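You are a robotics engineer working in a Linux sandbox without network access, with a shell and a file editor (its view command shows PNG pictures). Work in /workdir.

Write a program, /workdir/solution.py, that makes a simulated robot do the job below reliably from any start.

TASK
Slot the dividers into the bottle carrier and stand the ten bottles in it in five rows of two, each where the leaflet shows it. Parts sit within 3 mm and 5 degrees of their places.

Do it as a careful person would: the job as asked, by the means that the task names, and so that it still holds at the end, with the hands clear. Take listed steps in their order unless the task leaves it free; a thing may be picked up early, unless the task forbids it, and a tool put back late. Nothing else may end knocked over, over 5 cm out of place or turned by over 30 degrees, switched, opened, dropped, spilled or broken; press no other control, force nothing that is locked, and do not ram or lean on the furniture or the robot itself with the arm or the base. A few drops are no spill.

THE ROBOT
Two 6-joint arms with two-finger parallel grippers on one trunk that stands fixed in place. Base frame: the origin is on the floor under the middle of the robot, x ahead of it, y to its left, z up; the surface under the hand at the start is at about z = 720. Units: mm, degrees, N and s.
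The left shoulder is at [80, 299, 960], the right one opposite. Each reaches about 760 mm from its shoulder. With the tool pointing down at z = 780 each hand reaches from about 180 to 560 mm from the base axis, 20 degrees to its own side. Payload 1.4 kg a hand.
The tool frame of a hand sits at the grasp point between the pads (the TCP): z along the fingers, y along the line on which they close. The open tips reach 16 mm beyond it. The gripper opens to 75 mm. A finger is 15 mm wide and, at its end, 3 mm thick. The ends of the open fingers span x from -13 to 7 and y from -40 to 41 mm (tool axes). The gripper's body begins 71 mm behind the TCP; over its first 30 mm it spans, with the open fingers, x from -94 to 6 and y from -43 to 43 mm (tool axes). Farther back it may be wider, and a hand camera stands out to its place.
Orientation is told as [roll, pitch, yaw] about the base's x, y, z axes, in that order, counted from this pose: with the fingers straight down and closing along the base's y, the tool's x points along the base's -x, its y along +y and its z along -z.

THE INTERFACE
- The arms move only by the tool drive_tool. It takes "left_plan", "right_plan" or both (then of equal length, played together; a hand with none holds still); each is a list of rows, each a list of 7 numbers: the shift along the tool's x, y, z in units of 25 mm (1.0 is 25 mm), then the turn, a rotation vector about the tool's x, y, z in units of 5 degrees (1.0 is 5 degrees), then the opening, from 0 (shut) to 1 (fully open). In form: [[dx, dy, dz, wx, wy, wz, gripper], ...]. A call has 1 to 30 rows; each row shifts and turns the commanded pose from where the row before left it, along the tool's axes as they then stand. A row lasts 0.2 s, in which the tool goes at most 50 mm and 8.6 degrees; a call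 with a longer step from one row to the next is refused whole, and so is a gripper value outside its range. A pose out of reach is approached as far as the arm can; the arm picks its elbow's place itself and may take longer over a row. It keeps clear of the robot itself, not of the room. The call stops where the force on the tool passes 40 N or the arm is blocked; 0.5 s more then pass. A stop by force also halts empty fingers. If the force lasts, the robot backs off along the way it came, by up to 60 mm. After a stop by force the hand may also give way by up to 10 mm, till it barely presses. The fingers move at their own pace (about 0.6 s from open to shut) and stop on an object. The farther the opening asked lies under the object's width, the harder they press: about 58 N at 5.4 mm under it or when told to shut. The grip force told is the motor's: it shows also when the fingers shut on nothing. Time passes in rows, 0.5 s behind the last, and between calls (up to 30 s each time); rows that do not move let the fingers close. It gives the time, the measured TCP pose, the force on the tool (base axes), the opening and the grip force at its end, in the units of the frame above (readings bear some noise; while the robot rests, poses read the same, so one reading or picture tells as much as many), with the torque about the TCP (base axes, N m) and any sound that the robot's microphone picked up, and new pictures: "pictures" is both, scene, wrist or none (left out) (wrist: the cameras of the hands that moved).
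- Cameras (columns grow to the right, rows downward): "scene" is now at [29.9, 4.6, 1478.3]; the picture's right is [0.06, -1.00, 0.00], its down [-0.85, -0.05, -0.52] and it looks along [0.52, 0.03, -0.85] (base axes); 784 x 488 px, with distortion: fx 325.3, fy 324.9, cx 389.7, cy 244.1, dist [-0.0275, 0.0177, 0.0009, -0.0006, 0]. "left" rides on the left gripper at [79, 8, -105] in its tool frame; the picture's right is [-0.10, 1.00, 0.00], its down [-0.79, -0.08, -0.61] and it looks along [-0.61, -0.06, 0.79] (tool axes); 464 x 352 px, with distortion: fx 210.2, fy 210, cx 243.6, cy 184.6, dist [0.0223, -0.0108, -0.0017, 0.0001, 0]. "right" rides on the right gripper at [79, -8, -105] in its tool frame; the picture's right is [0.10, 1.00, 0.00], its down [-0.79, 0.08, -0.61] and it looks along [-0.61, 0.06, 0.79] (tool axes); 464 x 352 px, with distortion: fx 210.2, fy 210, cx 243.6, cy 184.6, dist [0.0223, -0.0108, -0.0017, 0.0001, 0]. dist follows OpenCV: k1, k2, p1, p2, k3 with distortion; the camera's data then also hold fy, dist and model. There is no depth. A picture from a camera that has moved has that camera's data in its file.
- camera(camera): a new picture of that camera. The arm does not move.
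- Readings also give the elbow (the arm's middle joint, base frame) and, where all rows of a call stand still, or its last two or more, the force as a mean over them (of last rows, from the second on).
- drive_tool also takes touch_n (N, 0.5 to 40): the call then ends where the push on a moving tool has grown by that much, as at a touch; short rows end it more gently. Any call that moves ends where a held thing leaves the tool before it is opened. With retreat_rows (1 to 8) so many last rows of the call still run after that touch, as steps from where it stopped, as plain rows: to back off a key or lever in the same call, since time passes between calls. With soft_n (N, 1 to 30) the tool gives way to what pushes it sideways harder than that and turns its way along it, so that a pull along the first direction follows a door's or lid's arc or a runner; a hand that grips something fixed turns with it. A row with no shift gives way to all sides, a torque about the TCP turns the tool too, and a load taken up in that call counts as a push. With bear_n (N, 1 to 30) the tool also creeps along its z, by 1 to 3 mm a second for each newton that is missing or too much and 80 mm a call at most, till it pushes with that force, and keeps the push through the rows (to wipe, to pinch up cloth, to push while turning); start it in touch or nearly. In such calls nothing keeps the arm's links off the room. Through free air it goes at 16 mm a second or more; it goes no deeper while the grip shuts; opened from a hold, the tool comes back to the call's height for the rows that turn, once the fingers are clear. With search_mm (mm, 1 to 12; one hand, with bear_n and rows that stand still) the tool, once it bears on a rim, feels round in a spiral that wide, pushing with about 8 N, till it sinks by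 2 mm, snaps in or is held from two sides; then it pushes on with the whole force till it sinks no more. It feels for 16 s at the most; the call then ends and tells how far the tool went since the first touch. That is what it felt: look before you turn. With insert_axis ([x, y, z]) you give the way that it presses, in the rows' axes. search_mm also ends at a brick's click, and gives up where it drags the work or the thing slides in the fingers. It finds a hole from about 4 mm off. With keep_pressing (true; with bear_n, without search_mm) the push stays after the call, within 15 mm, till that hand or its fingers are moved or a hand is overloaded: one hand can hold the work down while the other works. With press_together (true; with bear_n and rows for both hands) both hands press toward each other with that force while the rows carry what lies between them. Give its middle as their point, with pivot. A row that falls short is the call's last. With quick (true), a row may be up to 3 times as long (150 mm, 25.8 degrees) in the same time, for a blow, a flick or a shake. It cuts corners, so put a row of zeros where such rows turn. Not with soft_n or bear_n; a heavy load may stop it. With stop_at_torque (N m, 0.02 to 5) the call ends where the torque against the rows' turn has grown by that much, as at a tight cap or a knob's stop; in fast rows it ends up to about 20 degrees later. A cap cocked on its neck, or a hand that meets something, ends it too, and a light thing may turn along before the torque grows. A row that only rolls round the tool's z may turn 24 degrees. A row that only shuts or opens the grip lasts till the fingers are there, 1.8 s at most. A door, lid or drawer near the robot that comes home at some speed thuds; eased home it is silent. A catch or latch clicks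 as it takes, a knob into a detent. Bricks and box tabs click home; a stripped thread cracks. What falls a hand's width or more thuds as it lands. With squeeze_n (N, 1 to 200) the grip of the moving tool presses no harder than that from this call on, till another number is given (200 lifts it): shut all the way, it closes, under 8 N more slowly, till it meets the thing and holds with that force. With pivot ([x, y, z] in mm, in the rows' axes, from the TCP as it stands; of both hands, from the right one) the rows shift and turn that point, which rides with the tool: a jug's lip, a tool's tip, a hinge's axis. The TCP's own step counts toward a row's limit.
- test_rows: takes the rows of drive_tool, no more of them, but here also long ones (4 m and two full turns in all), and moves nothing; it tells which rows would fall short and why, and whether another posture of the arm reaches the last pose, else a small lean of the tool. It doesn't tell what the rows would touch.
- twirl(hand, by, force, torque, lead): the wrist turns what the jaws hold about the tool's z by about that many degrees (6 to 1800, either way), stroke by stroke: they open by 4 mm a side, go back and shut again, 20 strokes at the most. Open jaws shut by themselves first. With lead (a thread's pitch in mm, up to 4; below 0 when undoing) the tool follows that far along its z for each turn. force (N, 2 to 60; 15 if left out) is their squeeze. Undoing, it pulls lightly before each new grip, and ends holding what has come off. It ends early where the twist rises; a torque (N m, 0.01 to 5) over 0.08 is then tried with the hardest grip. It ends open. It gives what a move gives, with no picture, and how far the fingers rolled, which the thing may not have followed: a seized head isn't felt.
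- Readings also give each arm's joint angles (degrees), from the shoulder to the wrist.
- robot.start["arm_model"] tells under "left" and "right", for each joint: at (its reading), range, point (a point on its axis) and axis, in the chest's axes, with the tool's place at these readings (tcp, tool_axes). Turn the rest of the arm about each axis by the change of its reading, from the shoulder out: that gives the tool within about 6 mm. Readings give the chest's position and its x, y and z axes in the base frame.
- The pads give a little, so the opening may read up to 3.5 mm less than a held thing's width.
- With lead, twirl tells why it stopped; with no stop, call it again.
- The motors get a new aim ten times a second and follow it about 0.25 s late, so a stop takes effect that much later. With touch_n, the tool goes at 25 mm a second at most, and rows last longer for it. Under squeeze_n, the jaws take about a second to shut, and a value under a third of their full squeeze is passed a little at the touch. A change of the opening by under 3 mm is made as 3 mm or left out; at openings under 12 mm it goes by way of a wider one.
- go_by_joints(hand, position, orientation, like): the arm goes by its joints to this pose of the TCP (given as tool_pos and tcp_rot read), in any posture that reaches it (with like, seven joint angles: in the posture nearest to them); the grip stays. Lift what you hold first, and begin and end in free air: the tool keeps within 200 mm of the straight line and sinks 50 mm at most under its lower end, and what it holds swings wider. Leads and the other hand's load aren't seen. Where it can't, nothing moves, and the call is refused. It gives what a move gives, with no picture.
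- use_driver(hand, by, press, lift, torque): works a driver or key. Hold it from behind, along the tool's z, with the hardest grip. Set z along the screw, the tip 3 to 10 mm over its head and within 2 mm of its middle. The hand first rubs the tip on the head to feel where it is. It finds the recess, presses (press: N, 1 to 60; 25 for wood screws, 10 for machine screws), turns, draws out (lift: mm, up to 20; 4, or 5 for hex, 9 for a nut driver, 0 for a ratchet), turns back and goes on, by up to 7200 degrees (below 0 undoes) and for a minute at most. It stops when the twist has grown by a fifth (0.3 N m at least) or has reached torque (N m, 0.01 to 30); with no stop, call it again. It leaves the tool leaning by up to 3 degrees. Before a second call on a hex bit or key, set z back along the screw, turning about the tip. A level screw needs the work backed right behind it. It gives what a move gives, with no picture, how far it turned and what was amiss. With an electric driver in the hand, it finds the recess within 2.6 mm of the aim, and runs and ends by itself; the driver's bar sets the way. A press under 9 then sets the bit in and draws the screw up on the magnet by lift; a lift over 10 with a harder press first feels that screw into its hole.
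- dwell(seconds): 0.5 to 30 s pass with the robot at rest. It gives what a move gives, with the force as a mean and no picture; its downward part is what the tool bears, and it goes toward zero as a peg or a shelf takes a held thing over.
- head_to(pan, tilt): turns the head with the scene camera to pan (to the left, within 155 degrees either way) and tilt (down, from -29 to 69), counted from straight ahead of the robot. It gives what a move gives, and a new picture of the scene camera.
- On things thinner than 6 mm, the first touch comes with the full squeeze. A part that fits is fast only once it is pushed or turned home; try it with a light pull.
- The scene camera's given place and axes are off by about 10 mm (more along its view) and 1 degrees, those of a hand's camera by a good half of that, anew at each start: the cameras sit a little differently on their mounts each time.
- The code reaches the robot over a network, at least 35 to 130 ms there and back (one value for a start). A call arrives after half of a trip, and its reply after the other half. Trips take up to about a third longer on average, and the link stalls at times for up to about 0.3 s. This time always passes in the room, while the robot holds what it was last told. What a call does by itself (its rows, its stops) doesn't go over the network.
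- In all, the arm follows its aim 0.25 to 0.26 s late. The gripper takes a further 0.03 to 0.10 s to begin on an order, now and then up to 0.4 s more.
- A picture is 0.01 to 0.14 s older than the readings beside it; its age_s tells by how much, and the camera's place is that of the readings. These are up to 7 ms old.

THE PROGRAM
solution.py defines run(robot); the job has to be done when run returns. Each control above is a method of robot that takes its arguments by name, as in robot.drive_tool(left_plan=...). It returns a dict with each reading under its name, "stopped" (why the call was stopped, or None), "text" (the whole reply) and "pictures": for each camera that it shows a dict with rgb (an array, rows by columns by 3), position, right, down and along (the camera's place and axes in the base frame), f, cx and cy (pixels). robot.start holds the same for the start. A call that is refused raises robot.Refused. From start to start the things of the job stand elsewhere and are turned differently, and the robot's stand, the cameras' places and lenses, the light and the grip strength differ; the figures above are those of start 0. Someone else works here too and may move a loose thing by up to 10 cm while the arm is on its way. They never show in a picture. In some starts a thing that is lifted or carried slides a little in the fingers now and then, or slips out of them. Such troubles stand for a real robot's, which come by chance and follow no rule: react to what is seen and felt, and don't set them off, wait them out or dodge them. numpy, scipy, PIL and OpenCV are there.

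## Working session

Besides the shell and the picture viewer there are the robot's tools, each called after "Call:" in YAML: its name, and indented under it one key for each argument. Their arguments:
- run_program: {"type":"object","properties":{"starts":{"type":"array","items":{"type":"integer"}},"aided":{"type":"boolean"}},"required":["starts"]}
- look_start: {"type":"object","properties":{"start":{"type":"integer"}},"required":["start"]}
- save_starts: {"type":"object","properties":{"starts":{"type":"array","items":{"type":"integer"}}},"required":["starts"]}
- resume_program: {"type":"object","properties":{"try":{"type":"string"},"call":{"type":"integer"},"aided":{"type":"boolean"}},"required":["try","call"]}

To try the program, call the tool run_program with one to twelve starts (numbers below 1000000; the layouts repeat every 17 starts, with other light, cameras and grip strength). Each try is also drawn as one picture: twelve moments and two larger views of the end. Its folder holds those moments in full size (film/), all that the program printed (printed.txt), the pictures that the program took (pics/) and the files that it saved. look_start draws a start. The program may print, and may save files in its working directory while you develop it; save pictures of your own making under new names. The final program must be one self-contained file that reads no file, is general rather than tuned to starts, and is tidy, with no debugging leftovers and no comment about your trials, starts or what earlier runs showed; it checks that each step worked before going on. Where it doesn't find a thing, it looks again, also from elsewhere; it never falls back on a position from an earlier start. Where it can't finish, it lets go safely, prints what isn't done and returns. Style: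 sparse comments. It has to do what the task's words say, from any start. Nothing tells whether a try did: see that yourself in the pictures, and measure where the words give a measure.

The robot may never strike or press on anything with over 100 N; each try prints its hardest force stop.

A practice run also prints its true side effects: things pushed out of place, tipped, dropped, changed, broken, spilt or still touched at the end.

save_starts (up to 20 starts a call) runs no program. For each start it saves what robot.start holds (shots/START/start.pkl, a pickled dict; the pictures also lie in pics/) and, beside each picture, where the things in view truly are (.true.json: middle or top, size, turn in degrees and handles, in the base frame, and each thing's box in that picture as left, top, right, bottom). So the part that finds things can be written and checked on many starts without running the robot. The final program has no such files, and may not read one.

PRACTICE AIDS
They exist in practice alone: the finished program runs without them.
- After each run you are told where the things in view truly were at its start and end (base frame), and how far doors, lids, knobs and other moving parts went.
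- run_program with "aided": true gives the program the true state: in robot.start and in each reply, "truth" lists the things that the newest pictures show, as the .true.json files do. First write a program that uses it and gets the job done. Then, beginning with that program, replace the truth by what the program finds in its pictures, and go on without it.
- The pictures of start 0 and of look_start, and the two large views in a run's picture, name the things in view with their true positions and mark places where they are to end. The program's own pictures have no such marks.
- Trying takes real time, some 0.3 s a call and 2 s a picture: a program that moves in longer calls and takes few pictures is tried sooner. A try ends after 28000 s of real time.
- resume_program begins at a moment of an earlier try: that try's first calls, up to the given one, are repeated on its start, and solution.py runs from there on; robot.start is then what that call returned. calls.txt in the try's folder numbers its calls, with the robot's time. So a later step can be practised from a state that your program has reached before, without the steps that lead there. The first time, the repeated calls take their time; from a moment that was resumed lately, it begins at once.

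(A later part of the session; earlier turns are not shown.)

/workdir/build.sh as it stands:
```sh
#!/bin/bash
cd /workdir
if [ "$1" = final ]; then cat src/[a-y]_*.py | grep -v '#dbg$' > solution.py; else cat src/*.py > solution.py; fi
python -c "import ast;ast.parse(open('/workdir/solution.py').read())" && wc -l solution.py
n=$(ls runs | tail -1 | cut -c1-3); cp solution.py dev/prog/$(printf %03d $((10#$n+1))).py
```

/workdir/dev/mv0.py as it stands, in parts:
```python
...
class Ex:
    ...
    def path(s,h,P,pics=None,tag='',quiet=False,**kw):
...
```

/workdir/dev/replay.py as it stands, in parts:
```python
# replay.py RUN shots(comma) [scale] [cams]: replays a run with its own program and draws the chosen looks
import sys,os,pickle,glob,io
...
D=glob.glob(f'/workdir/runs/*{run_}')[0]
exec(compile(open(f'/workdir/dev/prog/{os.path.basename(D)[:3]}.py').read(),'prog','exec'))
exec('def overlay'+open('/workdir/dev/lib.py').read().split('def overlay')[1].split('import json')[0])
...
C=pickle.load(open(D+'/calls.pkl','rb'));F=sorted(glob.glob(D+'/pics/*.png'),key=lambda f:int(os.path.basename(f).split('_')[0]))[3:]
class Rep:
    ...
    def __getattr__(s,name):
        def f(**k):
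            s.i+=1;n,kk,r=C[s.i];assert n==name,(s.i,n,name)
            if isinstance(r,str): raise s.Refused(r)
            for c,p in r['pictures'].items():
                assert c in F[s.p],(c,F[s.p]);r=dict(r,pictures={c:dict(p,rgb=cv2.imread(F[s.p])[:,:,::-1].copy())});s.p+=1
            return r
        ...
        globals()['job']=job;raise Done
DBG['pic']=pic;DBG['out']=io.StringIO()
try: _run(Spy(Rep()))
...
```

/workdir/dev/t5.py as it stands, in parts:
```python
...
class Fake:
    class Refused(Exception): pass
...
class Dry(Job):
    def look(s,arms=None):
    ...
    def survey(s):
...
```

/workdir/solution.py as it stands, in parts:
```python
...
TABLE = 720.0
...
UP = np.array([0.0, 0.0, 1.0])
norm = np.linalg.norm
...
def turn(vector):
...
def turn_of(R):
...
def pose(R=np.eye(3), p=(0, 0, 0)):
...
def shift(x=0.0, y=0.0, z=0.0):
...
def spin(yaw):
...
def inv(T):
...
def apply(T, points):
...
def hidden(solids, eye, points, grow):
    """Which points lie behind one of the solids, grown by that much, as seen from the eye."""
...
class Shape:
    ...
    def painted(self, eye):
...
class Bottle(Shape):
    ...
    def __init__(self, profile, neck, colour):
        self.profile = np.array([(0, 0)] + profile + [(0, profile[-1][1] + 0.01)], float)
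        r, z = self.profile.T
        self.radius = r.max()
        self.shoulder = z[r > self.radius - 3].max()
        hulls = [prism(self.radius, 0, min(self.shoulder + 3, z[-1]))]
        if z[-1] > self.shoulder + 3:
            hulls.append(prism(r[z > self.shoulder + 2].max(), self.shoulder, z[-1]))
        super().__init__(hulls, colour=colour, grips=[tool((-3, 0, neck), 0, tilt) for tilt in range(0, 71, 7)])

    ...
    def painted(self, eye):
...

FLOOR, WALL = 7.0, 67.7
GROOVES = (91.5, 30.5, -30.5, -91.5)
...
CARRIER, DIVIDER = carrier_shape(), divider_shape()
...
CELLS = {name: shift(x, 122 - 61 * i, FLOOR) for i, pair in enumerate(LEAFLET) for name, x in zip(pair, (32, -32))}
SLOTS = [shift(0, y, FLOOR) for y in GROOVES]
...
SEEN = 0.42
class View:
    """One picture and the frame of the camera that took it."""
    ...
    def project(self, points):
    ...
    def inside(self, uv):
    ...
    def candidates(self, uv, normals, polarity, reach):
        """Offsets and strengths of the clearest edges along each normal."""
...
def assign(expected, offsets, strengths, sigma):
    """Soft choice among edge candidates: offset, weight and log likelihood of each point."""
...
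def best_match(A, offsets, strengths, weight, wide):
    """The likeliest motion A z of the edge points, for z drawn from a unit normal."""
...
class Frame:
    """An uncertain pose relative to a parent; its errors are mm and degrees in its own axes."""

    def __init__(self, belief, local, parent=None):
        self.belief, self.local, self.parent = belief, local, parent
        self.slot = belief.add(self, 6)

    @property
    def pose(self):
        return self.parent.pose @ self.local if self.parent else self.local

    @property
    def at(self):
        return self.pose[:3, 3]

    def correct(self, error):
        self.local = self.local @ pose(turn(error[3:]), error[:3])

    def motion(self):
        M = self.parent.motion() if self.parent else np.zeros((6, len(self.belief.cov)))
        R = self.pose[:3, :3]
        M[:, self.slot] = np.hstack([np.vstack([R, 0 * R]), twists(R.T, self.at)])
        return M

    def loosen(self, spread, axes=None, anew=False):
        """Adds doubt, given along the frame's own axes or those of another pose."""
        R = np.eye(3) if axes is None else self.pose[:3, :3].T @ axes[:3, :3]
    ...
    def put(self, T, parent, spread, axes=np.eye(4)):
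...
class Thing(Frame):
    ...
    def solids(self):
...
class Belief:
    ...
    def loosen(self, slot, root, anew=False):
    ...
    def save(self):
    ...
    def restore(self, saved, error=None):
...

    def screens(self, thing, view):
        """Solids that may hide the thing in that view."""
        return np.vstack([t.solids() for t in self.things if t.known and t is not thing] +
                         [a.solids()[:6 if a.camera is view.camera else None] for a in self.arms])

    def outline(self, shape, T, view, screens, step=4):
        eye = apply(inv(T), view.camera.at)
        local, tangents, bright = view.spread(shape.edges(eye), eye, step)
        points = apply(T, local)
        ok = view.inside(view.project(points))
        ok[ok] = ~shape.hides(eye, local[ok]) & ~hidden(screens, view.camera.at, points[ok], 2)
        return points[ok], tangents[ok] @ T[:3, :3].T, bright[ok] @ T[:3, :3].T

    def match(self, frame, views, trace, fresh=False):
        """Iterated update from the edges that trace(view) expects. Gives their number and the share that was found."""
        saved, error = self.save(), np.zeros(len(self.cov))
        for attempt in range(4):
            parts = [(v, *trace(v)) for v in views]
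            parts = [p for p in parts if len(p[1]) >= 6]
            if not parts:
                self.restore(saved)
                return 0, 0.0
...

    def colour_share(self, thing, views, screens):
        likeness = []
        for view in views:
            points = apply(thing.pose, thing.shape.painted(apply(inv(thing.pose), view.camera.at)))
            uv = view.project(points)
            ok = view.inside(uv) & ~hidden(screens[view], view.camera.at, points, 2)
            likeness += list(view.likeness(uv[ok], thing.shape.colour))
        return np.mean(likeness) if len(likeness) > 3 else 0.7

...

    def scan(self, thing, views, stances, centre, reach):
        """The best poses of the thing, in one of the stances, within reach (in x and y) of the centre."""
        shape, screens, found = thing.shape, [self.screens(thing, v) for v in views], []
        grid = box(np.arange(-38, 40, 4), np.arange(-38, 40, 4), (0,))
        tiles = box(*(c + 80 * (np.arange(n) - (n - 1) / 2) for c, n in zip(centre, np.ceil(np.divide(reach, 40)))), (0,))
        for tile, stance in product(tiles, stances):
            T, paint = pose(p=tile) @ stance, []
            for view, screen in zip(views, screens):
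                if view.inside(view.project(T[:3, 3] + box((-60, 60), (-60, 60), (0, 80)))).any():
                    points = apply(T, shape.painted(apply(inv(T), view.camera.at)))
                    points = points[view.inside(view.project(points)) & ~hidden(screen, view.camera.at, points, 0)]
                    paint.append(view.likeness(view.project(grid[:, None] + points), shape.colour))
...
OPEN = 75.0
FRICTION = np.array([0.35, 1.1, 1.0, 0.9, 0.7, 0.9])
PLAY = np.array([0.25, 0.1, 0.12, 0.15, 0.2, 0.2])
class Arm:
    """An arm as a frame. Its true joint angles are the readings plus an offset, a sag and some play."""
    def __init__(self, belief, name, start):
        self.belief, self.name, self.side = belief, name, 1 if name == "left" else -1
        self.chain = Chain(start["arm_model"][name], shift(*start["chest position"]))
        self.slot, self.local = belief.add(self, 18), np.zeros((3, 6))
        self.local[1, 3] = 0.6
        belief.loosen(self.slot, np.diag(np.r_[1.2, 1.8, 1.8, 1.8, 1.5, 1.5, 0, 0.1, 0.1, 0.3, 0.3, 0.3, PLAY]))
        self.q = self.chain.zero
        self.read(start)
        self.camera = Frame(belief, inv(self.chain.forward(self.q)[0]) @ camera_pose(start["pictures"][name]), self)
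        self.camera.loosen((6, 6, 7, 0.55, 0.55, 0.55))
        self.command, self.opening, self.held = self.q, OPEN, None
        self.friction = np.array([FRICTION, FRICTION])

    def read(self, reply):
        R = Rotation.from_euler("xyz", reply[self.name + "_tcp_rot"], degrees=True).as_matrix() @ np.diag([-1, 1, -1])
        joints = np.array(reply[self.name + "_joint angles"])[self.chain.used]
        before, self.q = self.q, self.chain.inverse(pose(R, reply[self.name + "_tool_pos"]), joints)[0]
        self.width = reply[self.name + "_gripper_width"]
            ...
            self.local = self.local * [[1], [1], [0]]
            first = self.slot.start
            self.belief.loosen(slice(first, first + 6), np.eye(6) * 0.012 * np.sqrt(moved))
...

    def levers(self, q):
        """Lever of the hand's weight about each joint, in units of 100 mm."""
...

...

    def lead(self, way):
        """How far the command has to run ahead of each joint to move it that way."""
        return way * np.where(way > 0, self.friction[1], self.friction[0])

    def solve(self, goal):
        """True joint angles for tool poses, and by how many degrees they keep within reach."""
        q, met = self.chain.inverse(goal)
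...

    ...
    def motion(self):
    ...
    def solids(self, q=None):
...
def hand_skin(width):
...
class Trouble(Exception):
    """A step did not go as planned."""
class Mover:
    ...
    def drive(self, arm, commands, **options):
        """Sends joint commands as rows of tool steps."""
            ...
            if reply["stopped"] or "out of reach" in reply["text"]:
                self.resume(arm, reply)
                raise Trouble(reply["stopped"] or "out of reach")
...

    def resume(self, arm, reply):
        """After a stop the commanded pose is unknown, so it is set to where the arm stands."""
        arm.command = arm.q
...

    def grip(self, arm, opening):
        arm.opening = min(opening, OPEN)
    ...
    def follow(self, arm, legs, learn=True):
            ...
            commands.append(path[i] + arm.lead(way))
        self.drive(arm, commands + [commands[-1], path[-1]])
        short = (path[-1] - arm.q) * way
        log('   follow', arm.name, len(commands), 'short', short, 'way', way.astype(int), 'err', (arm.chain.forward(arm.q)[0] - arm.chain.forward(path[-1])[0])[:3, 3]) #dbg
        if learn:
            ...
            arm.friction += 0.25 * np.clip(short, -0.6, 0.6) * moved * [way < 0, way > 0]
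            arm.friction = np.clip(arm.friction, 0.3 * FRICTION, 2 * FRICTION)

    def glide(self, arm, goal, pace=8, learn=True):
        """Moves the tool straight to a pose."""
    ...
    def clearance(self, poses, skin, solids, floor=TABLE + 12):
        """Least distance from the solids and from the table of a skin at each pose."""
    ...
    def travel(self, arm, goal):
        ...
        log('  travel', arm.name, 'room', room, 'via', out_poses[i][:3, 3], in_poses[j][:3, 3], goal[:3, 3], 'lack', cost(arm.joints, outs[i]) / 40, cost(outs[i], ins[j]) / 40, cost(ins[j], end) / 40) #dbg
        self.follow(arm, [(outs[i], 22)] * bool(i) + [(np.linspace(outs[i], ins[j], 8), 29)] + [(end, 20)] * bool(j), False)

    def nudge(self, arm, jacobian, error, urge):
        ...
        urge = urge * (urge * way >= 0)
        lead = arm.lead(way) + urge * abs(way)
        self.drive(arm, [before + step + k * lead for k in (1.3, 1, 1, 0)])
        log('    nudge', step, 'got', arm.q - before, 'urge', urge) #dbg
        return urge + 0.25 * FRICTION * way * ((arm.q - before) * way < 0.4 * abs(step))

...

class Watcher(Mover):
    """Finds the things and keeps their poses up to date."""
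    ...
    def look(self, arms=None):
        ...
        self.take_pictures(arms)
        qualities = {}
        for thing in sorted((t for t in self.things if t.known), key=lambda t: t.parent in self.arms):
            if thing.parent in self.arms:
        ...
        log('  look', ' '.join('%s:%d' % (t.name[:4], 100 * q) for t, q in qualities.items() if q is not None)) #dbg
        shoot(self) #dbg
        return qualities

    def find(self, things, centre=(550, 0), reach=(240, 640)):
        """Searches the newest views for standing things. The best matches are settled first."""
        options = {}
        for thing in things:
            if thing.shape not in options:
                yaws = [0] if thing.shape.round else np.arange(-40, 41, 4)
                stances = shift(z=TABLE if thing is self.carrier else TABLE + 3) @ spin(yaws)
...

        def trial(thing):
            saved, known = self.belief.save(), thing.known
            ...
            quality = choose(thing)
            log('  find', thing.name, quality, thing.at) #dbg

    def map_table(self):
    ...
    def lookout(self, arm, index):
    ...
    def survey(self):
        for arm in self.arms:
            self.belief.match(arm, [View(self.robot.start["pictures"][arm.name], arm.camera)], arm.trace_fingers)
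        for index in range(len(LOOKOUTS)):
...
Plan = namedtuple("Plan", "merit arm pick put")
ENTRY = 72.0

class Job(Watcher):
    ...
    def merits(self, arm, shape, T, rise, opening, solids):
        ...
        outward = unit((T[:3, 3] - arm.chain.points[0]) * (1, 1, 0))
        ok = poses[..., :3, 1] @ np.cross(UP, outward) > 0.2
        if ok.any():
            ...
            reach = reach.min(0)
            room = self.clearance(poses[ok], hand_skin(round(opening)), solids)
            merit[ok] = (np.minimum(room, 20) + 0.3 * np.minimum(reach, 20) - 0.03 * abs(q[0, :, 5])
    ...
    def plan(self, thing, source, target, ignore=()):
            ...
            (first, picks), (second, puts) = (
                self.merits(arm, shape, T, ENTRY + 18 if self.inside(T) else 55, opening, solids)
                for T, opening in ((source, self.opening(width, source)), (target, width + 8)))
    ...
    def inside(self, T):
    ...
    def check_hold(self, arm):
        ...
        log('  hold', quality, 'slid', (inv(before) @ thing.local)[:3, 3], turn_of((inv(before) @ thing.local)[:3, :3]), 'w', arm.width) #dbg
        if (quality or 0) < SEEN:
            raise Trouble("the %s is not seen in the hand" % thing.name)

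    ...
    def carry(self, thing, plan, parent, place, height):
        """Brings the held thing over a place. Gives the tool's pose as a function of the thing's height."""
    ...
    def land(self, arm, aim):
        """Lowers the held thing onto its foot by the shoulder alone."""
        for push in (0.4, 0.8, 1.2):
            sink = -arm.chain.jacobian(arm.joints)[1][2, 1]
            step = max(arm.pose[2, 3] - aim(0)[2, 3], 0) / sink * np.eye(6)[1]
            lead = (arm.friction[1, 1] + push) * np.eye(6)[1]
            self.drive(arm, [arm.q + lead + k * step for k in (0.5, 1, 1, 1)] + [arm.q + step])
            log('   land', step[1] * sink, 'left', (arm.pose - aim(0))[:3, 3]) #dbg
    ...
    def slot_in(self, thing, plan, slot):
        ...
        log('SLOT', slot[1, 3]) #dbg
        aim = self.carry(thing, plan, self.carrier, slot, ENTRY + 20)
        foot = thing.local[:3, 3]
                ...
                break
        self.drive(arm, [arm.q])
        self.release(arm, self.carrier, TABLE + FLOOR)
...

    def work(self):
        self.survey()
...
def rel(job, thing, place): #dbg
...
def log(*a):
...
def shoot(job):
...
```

View /workdir/v/m.png

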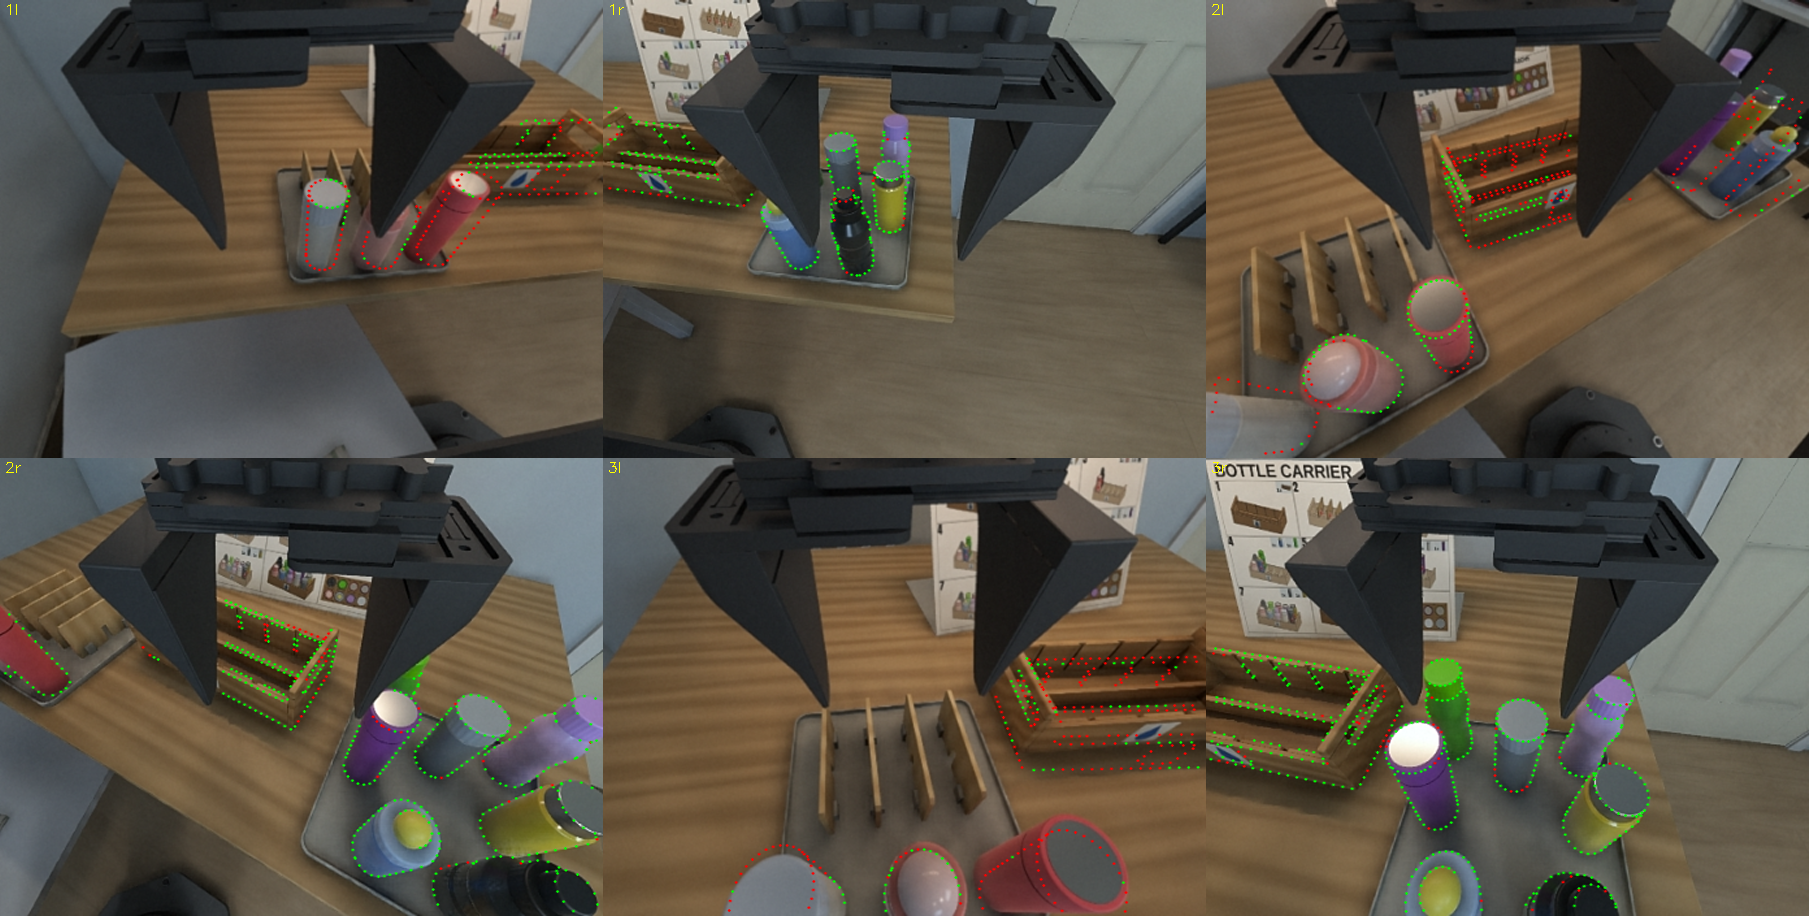

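```bash
cd /workdir/dev; cat > ed.py <<'E'
class F:
    def __init__(s,n):
        import glob; s.f=glob.glob(f'/workdir/src/{n}_*.py')[0]; s.s=open(s.f).read()
    def __enter__(s): return s
    def __exit__(s,e,*a):
        if e is None: open(s.f,'w').write(s.s)
    def r(s,a,b):
        assert a in s.s,('missing',a); s.s=s.s.replace(a,b)
    def cut(s,a,b,new):
        i=s.s.index(a);j=s.s.index(b,i+1) if b else len(s.s);s.s=s.s[:i]+new+s.s[j:]
E
python - <<'E'
from ed import F
with F('b') as f:
    f.r("FLOOR, WALL = 7.0, 67.7","FLOOR, WALL = 10.0, 67.7")
    f.r("for tilt in range(0, 71, 7)","for tilt in range(-56, 71, 7)")
with F('c') as f:
    f.cut("    def match(self","    def colour_share",'''    def match(self, pairs, trace, fresh=False, trust=1.0):
        """Iterated update from the edges that trace(frame, view) expects. Gives their number and the share found."""
        saved, error = self.save(), np.zeros(len(self.cov))
        for attempt in range(4):
            parts = [(frame, view, *trace(frame, view)) for frame, view in pairs]
            parts = [p for p in parts if len(p[2]) >= 6]
            if not parts:
                self.restore(saved)
                return 0, 0.0
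            J = np.vstack([d @ (frame.motion() - view.camera.motion()) for frame, view, _, _, _, d in parts])
            weight = np.concatenate([np.full(len(p[2]), min(0.5, 40 / len(p[2]))) for p in parts])
            used = np.flatnonzero(abs(J).max(0) > 1e-9)
            values, vectors = np.linalg.eigh(self.cov[np.ix_(used, used)])
            U, s, _ = np.linalg.svd(J[:, used] @ vectors * np.sqrt(abs(values)), full_matrices=False)
            A = (U * s)[:, :14]
            doubt = 0 if attempt else float(np.percentile(norm(A, axis=1), 80))
            doubt *= doubt > 1
            found = [view.candidates(uv, n, sign, int(min(4 + 2.5 * doubt, 50))) for _, view, uv, n, sign, _ in parts]
            offsets, strengths = (np.vstack(c) for c in zip(*found))
            moved = best_match(A, offsets, strengths, weight, doubt)
            m, w, _ = assign(moved, offsets, strengths, 0.7)
            if fresh and not attempt:
                pairs[0][0].loosen((60, 60, 0, 0, 0, 20), np.eye(4))
                saved = self.save()
            JW = J.T * (trust * w * weight / 0.5 ** 2)
            cov = np.linalg.solve(np.eye(len(error)) + self.cov @ (JW @ J), self.cov)
            error = cov @ (JW @ (m + J @ error))
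            self.restore(saved, error)
            if abs(moved).max() < 1.5:
                break
        self.cov = (cov + cov.T) / 2
        return len(w), float(np.average(w, weights=weight))

    def tracer(self, pairs, step=4):
        screens = {pair: self.screens(*pair) for pair in pairs}
        return lambda thing, view: view.trace(*self.outline(thing.shape, thing.pose, view, screens[thing, view], step))

    def locate(self, view):
        """Roughly places a hand's camera by all things at once. Tells whether the view can be trusted."""
        pairs = [(t, view) for t in self.things if t.known and t.parent not in self.arms]
        trace, saved, arm = self.tracer(pairs, 6), self.save(), view.camera.parent
        for doubt, need in ((0, 0.55), (1.2, 0.62)):
            arm.doubt(doubt)
            count, share = self.match(pairs, trace, trust=0.1)
            log('    locate', arm.name, doubt, count, share) if share < 0.62 or doubt else 0 #dbg
            if count >= 40 and share >= need:
                arm.calibrated = True
                return True
            self.restore(saved)
        return arm.calibrated

''')
    f.cut("    def colour_share","    def scan",'''    def colour_share(self, thing, views):
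        likeness = []
        for view in views:
            points = apply(thing.pose, thing.shape.painted(apply(inv(thing.pose), view.camera.at)))
            uv = view.project(points)
            ok = view.inside(uv) & ~hidden(self.screens(thing, view), view.camera.at, points, 2)
            likeness += list(view.likeness(uv[ok], thing.shape.colour))
        return np.mean(likeness) if len(likeness) > 3 else 0.7

    def fit(self, thing, views, fresh=False):
        """Updates the thing if the pictures show it about where it is believed to be.

        Gives the quality of the match, or None if too little of the thing is in sight."""
        saved, pairs = self.save(), [(thing, view) for view in views]
        count, share = self.match(pairs, self.tracer(pairs), fresh)
        quality = share * min(1.0, 0.3 + self.colour_share(thing, views)) if count >= 15 else None
        if (quality or 0) < SEEN:
            self.restore(saved)
        return quality

''')
    f.r('''    @property
    def middle''','''    def motion(self):
        M = super().motion()
        if self.shape.round:
            M[:, self.slot.stop - 1] = 0
        return M

    @property
    def middle''')
    f.r("        shape, screens, found = thing.shape, [self.screens(thing, v) for v in views], []\n","        shape, screens, found = thing.shape, [self.screens(thing, v, riders=False) for v in views], []\n")
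    f.cut("    def screens","    def outline",'''    def screens(self, thing, view, riders=True):
        """Solids that may hide the thing in that view; riders are the things that stand in it."""
        others = [t for t in self.things if t.known and t is not thing and (riders or t.parent is not thing)]
        return np.vstack([t.solids() for t in others] +
                         [a.solids()[:6 if a.camera is view.camera else None] for a in self.arms])

''')
with F('d') as f:
    f.r("self.friction = np.array([FRICTION, FRICTION])","self.friction, self.calibrated = FRICTION.copy(), False")
    f.r("FRICTION = np.array([0.35, 1.1, 1.0, 0.9, 0.7, 0.9])","FRICTION = np.array([[0.45, 1.7, 1.2, 1.1, 0.85, 1.0], [0.45, 1.3, 1.0, 0.85, 0.85, 1.0]])")
    f.cut("            first = self.slot.start","    def levers",'''            self.belief.loosen(slice(self.slot.stop - 6, self.slot.stop), np.diag(PLAY), anew=True)
            self.doubt(0.012 * np.sqrt(moved))

    def doubt(self, degrees):
        self.belief.loosen(slice(self.slot.start, self.slot.start + 6), degrees * np.eye(6))

''')
    f.cut("    def lead","    def solve",'''    def lead(self, way):
        """How far the command has to run ahead of each joint to move it that way, or to keep it still."""
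        down, up = self.friction
        return (up - down + way * (up + down)) / 2

''')
with F('e') as f:
    f.r("commands + [commands[-1], path[-1]]","commands + [commands[-1], path[-1] + arm.lead(0)]")
    f.r("        log('   follow', arm.name, len(commands), 'short', short,","        log('   follow', arm.name, len(commands), arm.held and arm.held.name, 'need', short + way * arm.lead(way), 'short', short,")
    f.r("arm.friction = np.clip(arm.friction, 0.3 * FRICTION, 2 * FRICTION)","arm.friction = np.clip(arm.friction, 0.2 * FRICTION, 2 * FRICTION)")
    f.r("+ [(end, 20)] * bool(j), False)","+ [(end, 20)] * bool(j))")
    f.r('''        lead = arm.lead(way) + urge * abs(way)
        self.drive(arm, [before + step + k * lead for k in (1.3, 1, 1, 0)])''','''        self.drive(arm, [before + step + arm.lead(k * (way + urge * abs(way))) for k in (1.2, 0.9, 0.9, 0)])''')
    f.r("urge + 0.25 * FRICTION * way *","urge + 0.25 * way *")
    f.r("    def resume(self, arm, reply):\n        \"\"\"After a stop the commanded pose is unknown, so it is set to where the arm stands.\"\"\"","    def take_over(self, arm, reply):\n        \"\"\"At the start and after a stop the commanded pose is unknown, so it is set to where the arm stands.\"\"\"")
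    f.r("self.resume(arm","self.take_over(arm")
    f.r("    def grip(self","    def relax(self, arm):\n        self.drive(arm, [arm.q + arm.lead(0)])\n\n    def grip(self")
with F('f') as f:
    f.r("self.belief.match(arm, [View(self.robot.start[\"pictures\"][arm.name], arm.camera)], arm.trace_fingers)","self.belief.match([(arm, View(self.robot.start[\"pictures\"][arm.name], arm.camera))], Arm.trace_fingers)\n            self.take_over(arm, self.robot.start)")
    f.r("        qualities = {}\n","        self.views = [v for v in self.views if v.camera is self.scene or self.belief.locate(v)]\n        qualities = {}\n")
    f.r("        shoot(self) #dbg\n        return qualities",'''        shoot(self) #dbg
        if not arms:
            for thing in missed:
                thing.known = False
            for thing in missed:
                qualities[thing] = self.find([thing], thing.at[:2], (120, 120))
            for thing in missed:
                thing.known = True
        return qualities''')
    f.cut("    def find","        def trial",'''    def find(self, things, centre=(550, 0), reach=(240, 640), lying=False):
        """Searches the newest views for things. The best matches are settled first; gives the last one's quality."""
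        options, quality = {}, 0
        for thing in things:
            if thing.shape not in options:
                options[thing.shape] = self.belief.scan(thing, self.views, stances(thing, lying), centre, reach)

        def choose(thing):
            spread = (5, 5, 0.05, 0.02, 0.02, 3) if thing is self.carrier else (5, 5, 4, 3, 3, 5) if lying else (
                (4, 4, 2, 0.1, 0.1, 0) if thing.shape.round else (5, 3, 1, 1, 0.2, 3))
            return self.belief.choose(thing, self.views, options[thing.shape], spread)

''')
    f.r("            log('  find', thing.name, quality, thing.at) #dbg\n","            log('  find', thing.name, quality, thing.at, turn_of(thing.pose[:3, :3])) #dbg\n        return quality\n")
    f.r("class Watcher",'''def stances(thing, lying):
    """The ways in which a thing may rest on the table or on a tray."""
    if lying:
        level = thing.shape.radius if thing.shape.round else 3
        return shift(z=TABLE + 2 + level) @ spin(np.arange(0, 360, 8)) @ pose(turn([90, 0, 0]), (0, thing.shape.height / 2, 0))
    if thing.shape.round:
        return [shift(z=TABLE + 3)]
    return shift(z=TABLE if thing.shape is CARRIER else TABLE + 4) @ spin(np.arange(-48, 49, 4))


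class Watcher''')
with F('g') as f:
    f.r("ENTRY = 72.0","ENTRY = 72.0")
    f.r("ok = poses[..., :3, 1] @ np.cross(UP, outward) > 0.2","ok = (poses[..., :3, 1] @ np.cross(UP, outward) > -0.35) & (poses[..., 2, 2] < -0.3)")
    f.r("room = self.clearance(poses[ok], hand_skin(round(opening)), solids)","ok[ok], q, reach = reach > -6, q[:, reach > -6], reach[reach > -6]\n        if ok.any():\n            room = self.clearance(poses[ok], hand_skin(round(opening)), solids, TABLE + (12 if T[2, 2] > 0.7 else -4))")
    f.r("T, ENTRY + 18 if self.inside(T) else 55","T, ENTRY + (12 if shape.round else 0) if self.inside(T) else 50")
    f.r("aim = self.carry(thing, plan, self.carrier, slot, ENTRY + 20)","aim = self.carry(thing, plan, self.carrier, slot, ENTRY + 10)")
    f.r("        if (quality or 0) < SEEN:\n            raise Trouble(\"the %s is not seen","        if quality is not None and quality < SEEN:\n            raise Trouble(\"the %s is not seen")
    f.r("self.drive(arm, [arm.q])","self.relax(arm)")
    f.r("            lead = (arm.friction[1, 1] + push) * np.eye(6)[1]\n","            lead = arm.lead((1 + push) * np.eye(6)[1])\n")
    f.r("+ [arm.q + step])","+ [arm.q + step + arm.lead(0)])")
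    f.r("for push in (0.4, 0.8, 1.2)","for push in (0.3, 0.6, 0.9)")
    f.cut("    def work","def rel",'''    def recover(self):
        """Lets go, draws the hands back and finds again what is not where it was."""
        for arm in self.arms:
            if arm.held:
                arm.held.put(arm.held.pose, None, np.ones(6))
                arm.held.known, arm.held = False, None
            if arm.opening == 0:
                self.grip(arm, arm.width + 11)
                self.glide(arm, shift(z=40) @ arm.pose)
        for index in (0, 1, 2):
            for arm in self.arms:
                self.lookout(arm, index)
                self.grip(arm, OPEN)
            self.look()
            for lying in (False, True):
                self.find([t for t in self.things if not t.known], lying=lying)
            if all(t.known for t in self.things):
                break

    def work(self):
        self.survey()
        for step, item in [(self.do_divider, slot) for slot in SLOTS] + [(self.do_bottle, b) for b in self.bottles]:
            for _ in range(2):
                try:
                    step(item)
                    break
                except Trouble as trouble:
                    log('TROUBLE', trouble) #dbg
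                    self.recover()
        for arm in self.arms:
            self.lookout(arm, 1)
        self.look()
        for b in self.bottles: log('FINAL', b.name, *rel(self, b, CELLS[b.name])[:4]) #dbg


''')
E
../build.sh; python t5.py 0 | grep "PICK\|TROUBLE\|cpu" | cut -c1-120; cat > t6.py <<'E'
# re-run the current code on the first calls of a recorded run
import sys,glob,subprocess,shutil
src=open('replay.py').read().replace("f'/workdir/dev/prog/{os.path.basename(D)[:3]}.py'","'/workdir/solution.py'").replace("DBG['out']=io.StringIO()","DBG['out']=None")
src=src.replace("s.i+=1;n,kk,r","\n            if name=='go_by_joints' and C[s.i+1][0]!=name: raise s.Refused('')\n            s.i+=1;n,kk,r")
exec(src)
E
python t6.py 009_start3 4 | grep -v "travel\|follow" | cut -c1-150
```

```text
1451 solution.py
  5.2 PICK coral [419. 273. 724.] left merit 30.69 at [  1.5  -2.6 142. ] tilt 7.0
 31.0 PICK divider [543. 275. 724.] left merit 26.91 at [ 0.  0. 61.] tilt 25.0
 63.4 PICK pink [426. 359. 724.] left merit 28.88 at [  3.  -0. 112.] tilt 7.0
 94.6 PICK divider [547. 325. 724.] left merit 23.36 at [ 0.  0. 61.] tilt 40.0
128.8 PICK white [432. 445. 724.] left merit 30.49 at [ -2.3   -1.93 141.  ] tilt 14.0
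155.2 PICK divider [550. 375. 724.] left merit 19.87 at [ 0.  0. 61.] tilt 50.0
191.6 PICK divider [554. 425. 724.] left merit -41.87 at [-20.   0.  61.] tilt 65.0
238.0 PICK black [ 391. -375.  724.] right merit 26.36 at [ -1.5   2.6 131. ] tilt 63.0
274.2 PICK pink [487.35 230.43 720.  ] left merit 16.1 at [ -0.52   2.95 112.  ] tilt 70.0
317.0 PICK green [ 561. -241.  724.] right merit 20.63 at [  3.  -0. 141.] tilt 56.0
350.4 PICK blue [ 390. -285.  724.] right merit 16.58 at [  2.95   0.52 110.  ] tilt 49.0
384.8 PICK coral [418.43 190.49 720.  ] right merit 22.29 at [ -1.93  -2.3  142.  ] tilt 56.0
417.4 PICK lilac [ 564. -413.  724.] right merit 22.16 at [ -1.03  -2.82 141.  ] tilt 49.0
451.0 PICK purple [ 475. -242.  724.] right merit 18.35 at [ -1.93  -2.3  142.  ] tilt 56.0
485.0 PICK white [427.32 528.33 720.  ] left merit 17.72 at [ -2.6  -1.5 141. ] tilt 49.0
523.0 PICK yellow [ 478. -414.  724.] right merit 22.36 at [ -1.93   2.3  117.  ] tilt 70.0
559.6 PICK grey [ 532. -328.  724.] right merit 18.24 at [ -1.03   2.82 120.  ] tilt 42.0
cpu 8.638914585113525
  0.0 REFUSED go_by_joints 
  0.0 REFUSED go_by_joints 
  4.8   find carrier 0.71 [550.27  -1.96 720.  ] [ 0.   -0.   -4.36]
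  4.8   find blue 0.8 [ 377.62 -304.35  724.57] [0.01 0.02 0.  ]
  4.8   find pink 0.8 [384.23 333.78 723.75] [-0.    0.02  0.  ]
  4.8   find white 0.8 [387.94 417.46 723.5 ] [0.01 0.02 0.  ]
  4.8   find grey 0.65 [ 526.2  -357.18  723.69] [0.   0.02 0.  ]
  4.8   find purple 0.75 [ 471.82 -269.35  723.63] [0.01 0.01 0.  ]
  4.8   find coral 0.68 [382.12 243.84 722.05] [ 0.01 -0.02  0.  ]
  4.8   find black 0.7 [ 382.9  -400.64  723.96] [0.01 0.01 0.  ]
  4.8   find green 0.78 [ 558.81 -269.93  723.79] [0.01 0.02 0.  ]
  4.8   find lilac 0.8 [ 556.29 -444.46  723.66] [0.   0.01 0.  ]
  4.8   find yellow 0.77 [ 468.2 -442.2  723.5] [-0.    0.01  0.  ]
  4.8   look carr:72 blac:71 pink:72 gree:79 blue:84 cora:68 lila:79 purp:76 whit:81 yell:76 grey:80
  4.8   shot 1 call 10
 16.3   look carr:67 blac:72 pink:80 blue:83 cora:77 lila:79 purp:73 whit:80 yell:73 grey:75
 16.3   shot 2 call 15
 21.8   look carr:71 blac:74 pink:80 gree:79 blue:82 cora:78 lila:77 purp:71 whit:75 yell:81 grey:72
 21.8   shot 3 call 20
 21.8   find divider 0.8 [519.04 347.11 723.21] [-0.96 -0.02 -1.01]
 21.8   find divider 0.79 [519.27 297.59 723.17] [-0.64 -0.02 -0.88]
 21.8   find divider 0.77 [519.78 398.47 723.79] [ 0.2   0.01 -0.85]
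 21.8   find divider 0.75 [517.4  248.71 723.14] [ 0.29 -0.01 -0.98]
 21.8   spot [390. 500. 720.] 30.74 27.45
 21.8 PICK coral [394.4  239.25 722.18] left merit 30.74 at [ -2.95   0.52 142.  ] tilt 7.0
 32.3   look carr:71 blac:73 pink:82 gree:80 blue:83 cora:68 lila:77 purp:72 whit:77 yell:80 grey:73 divi:77 divi:78 divi:68 divi:68
 32.3   shot 4 call 24
```

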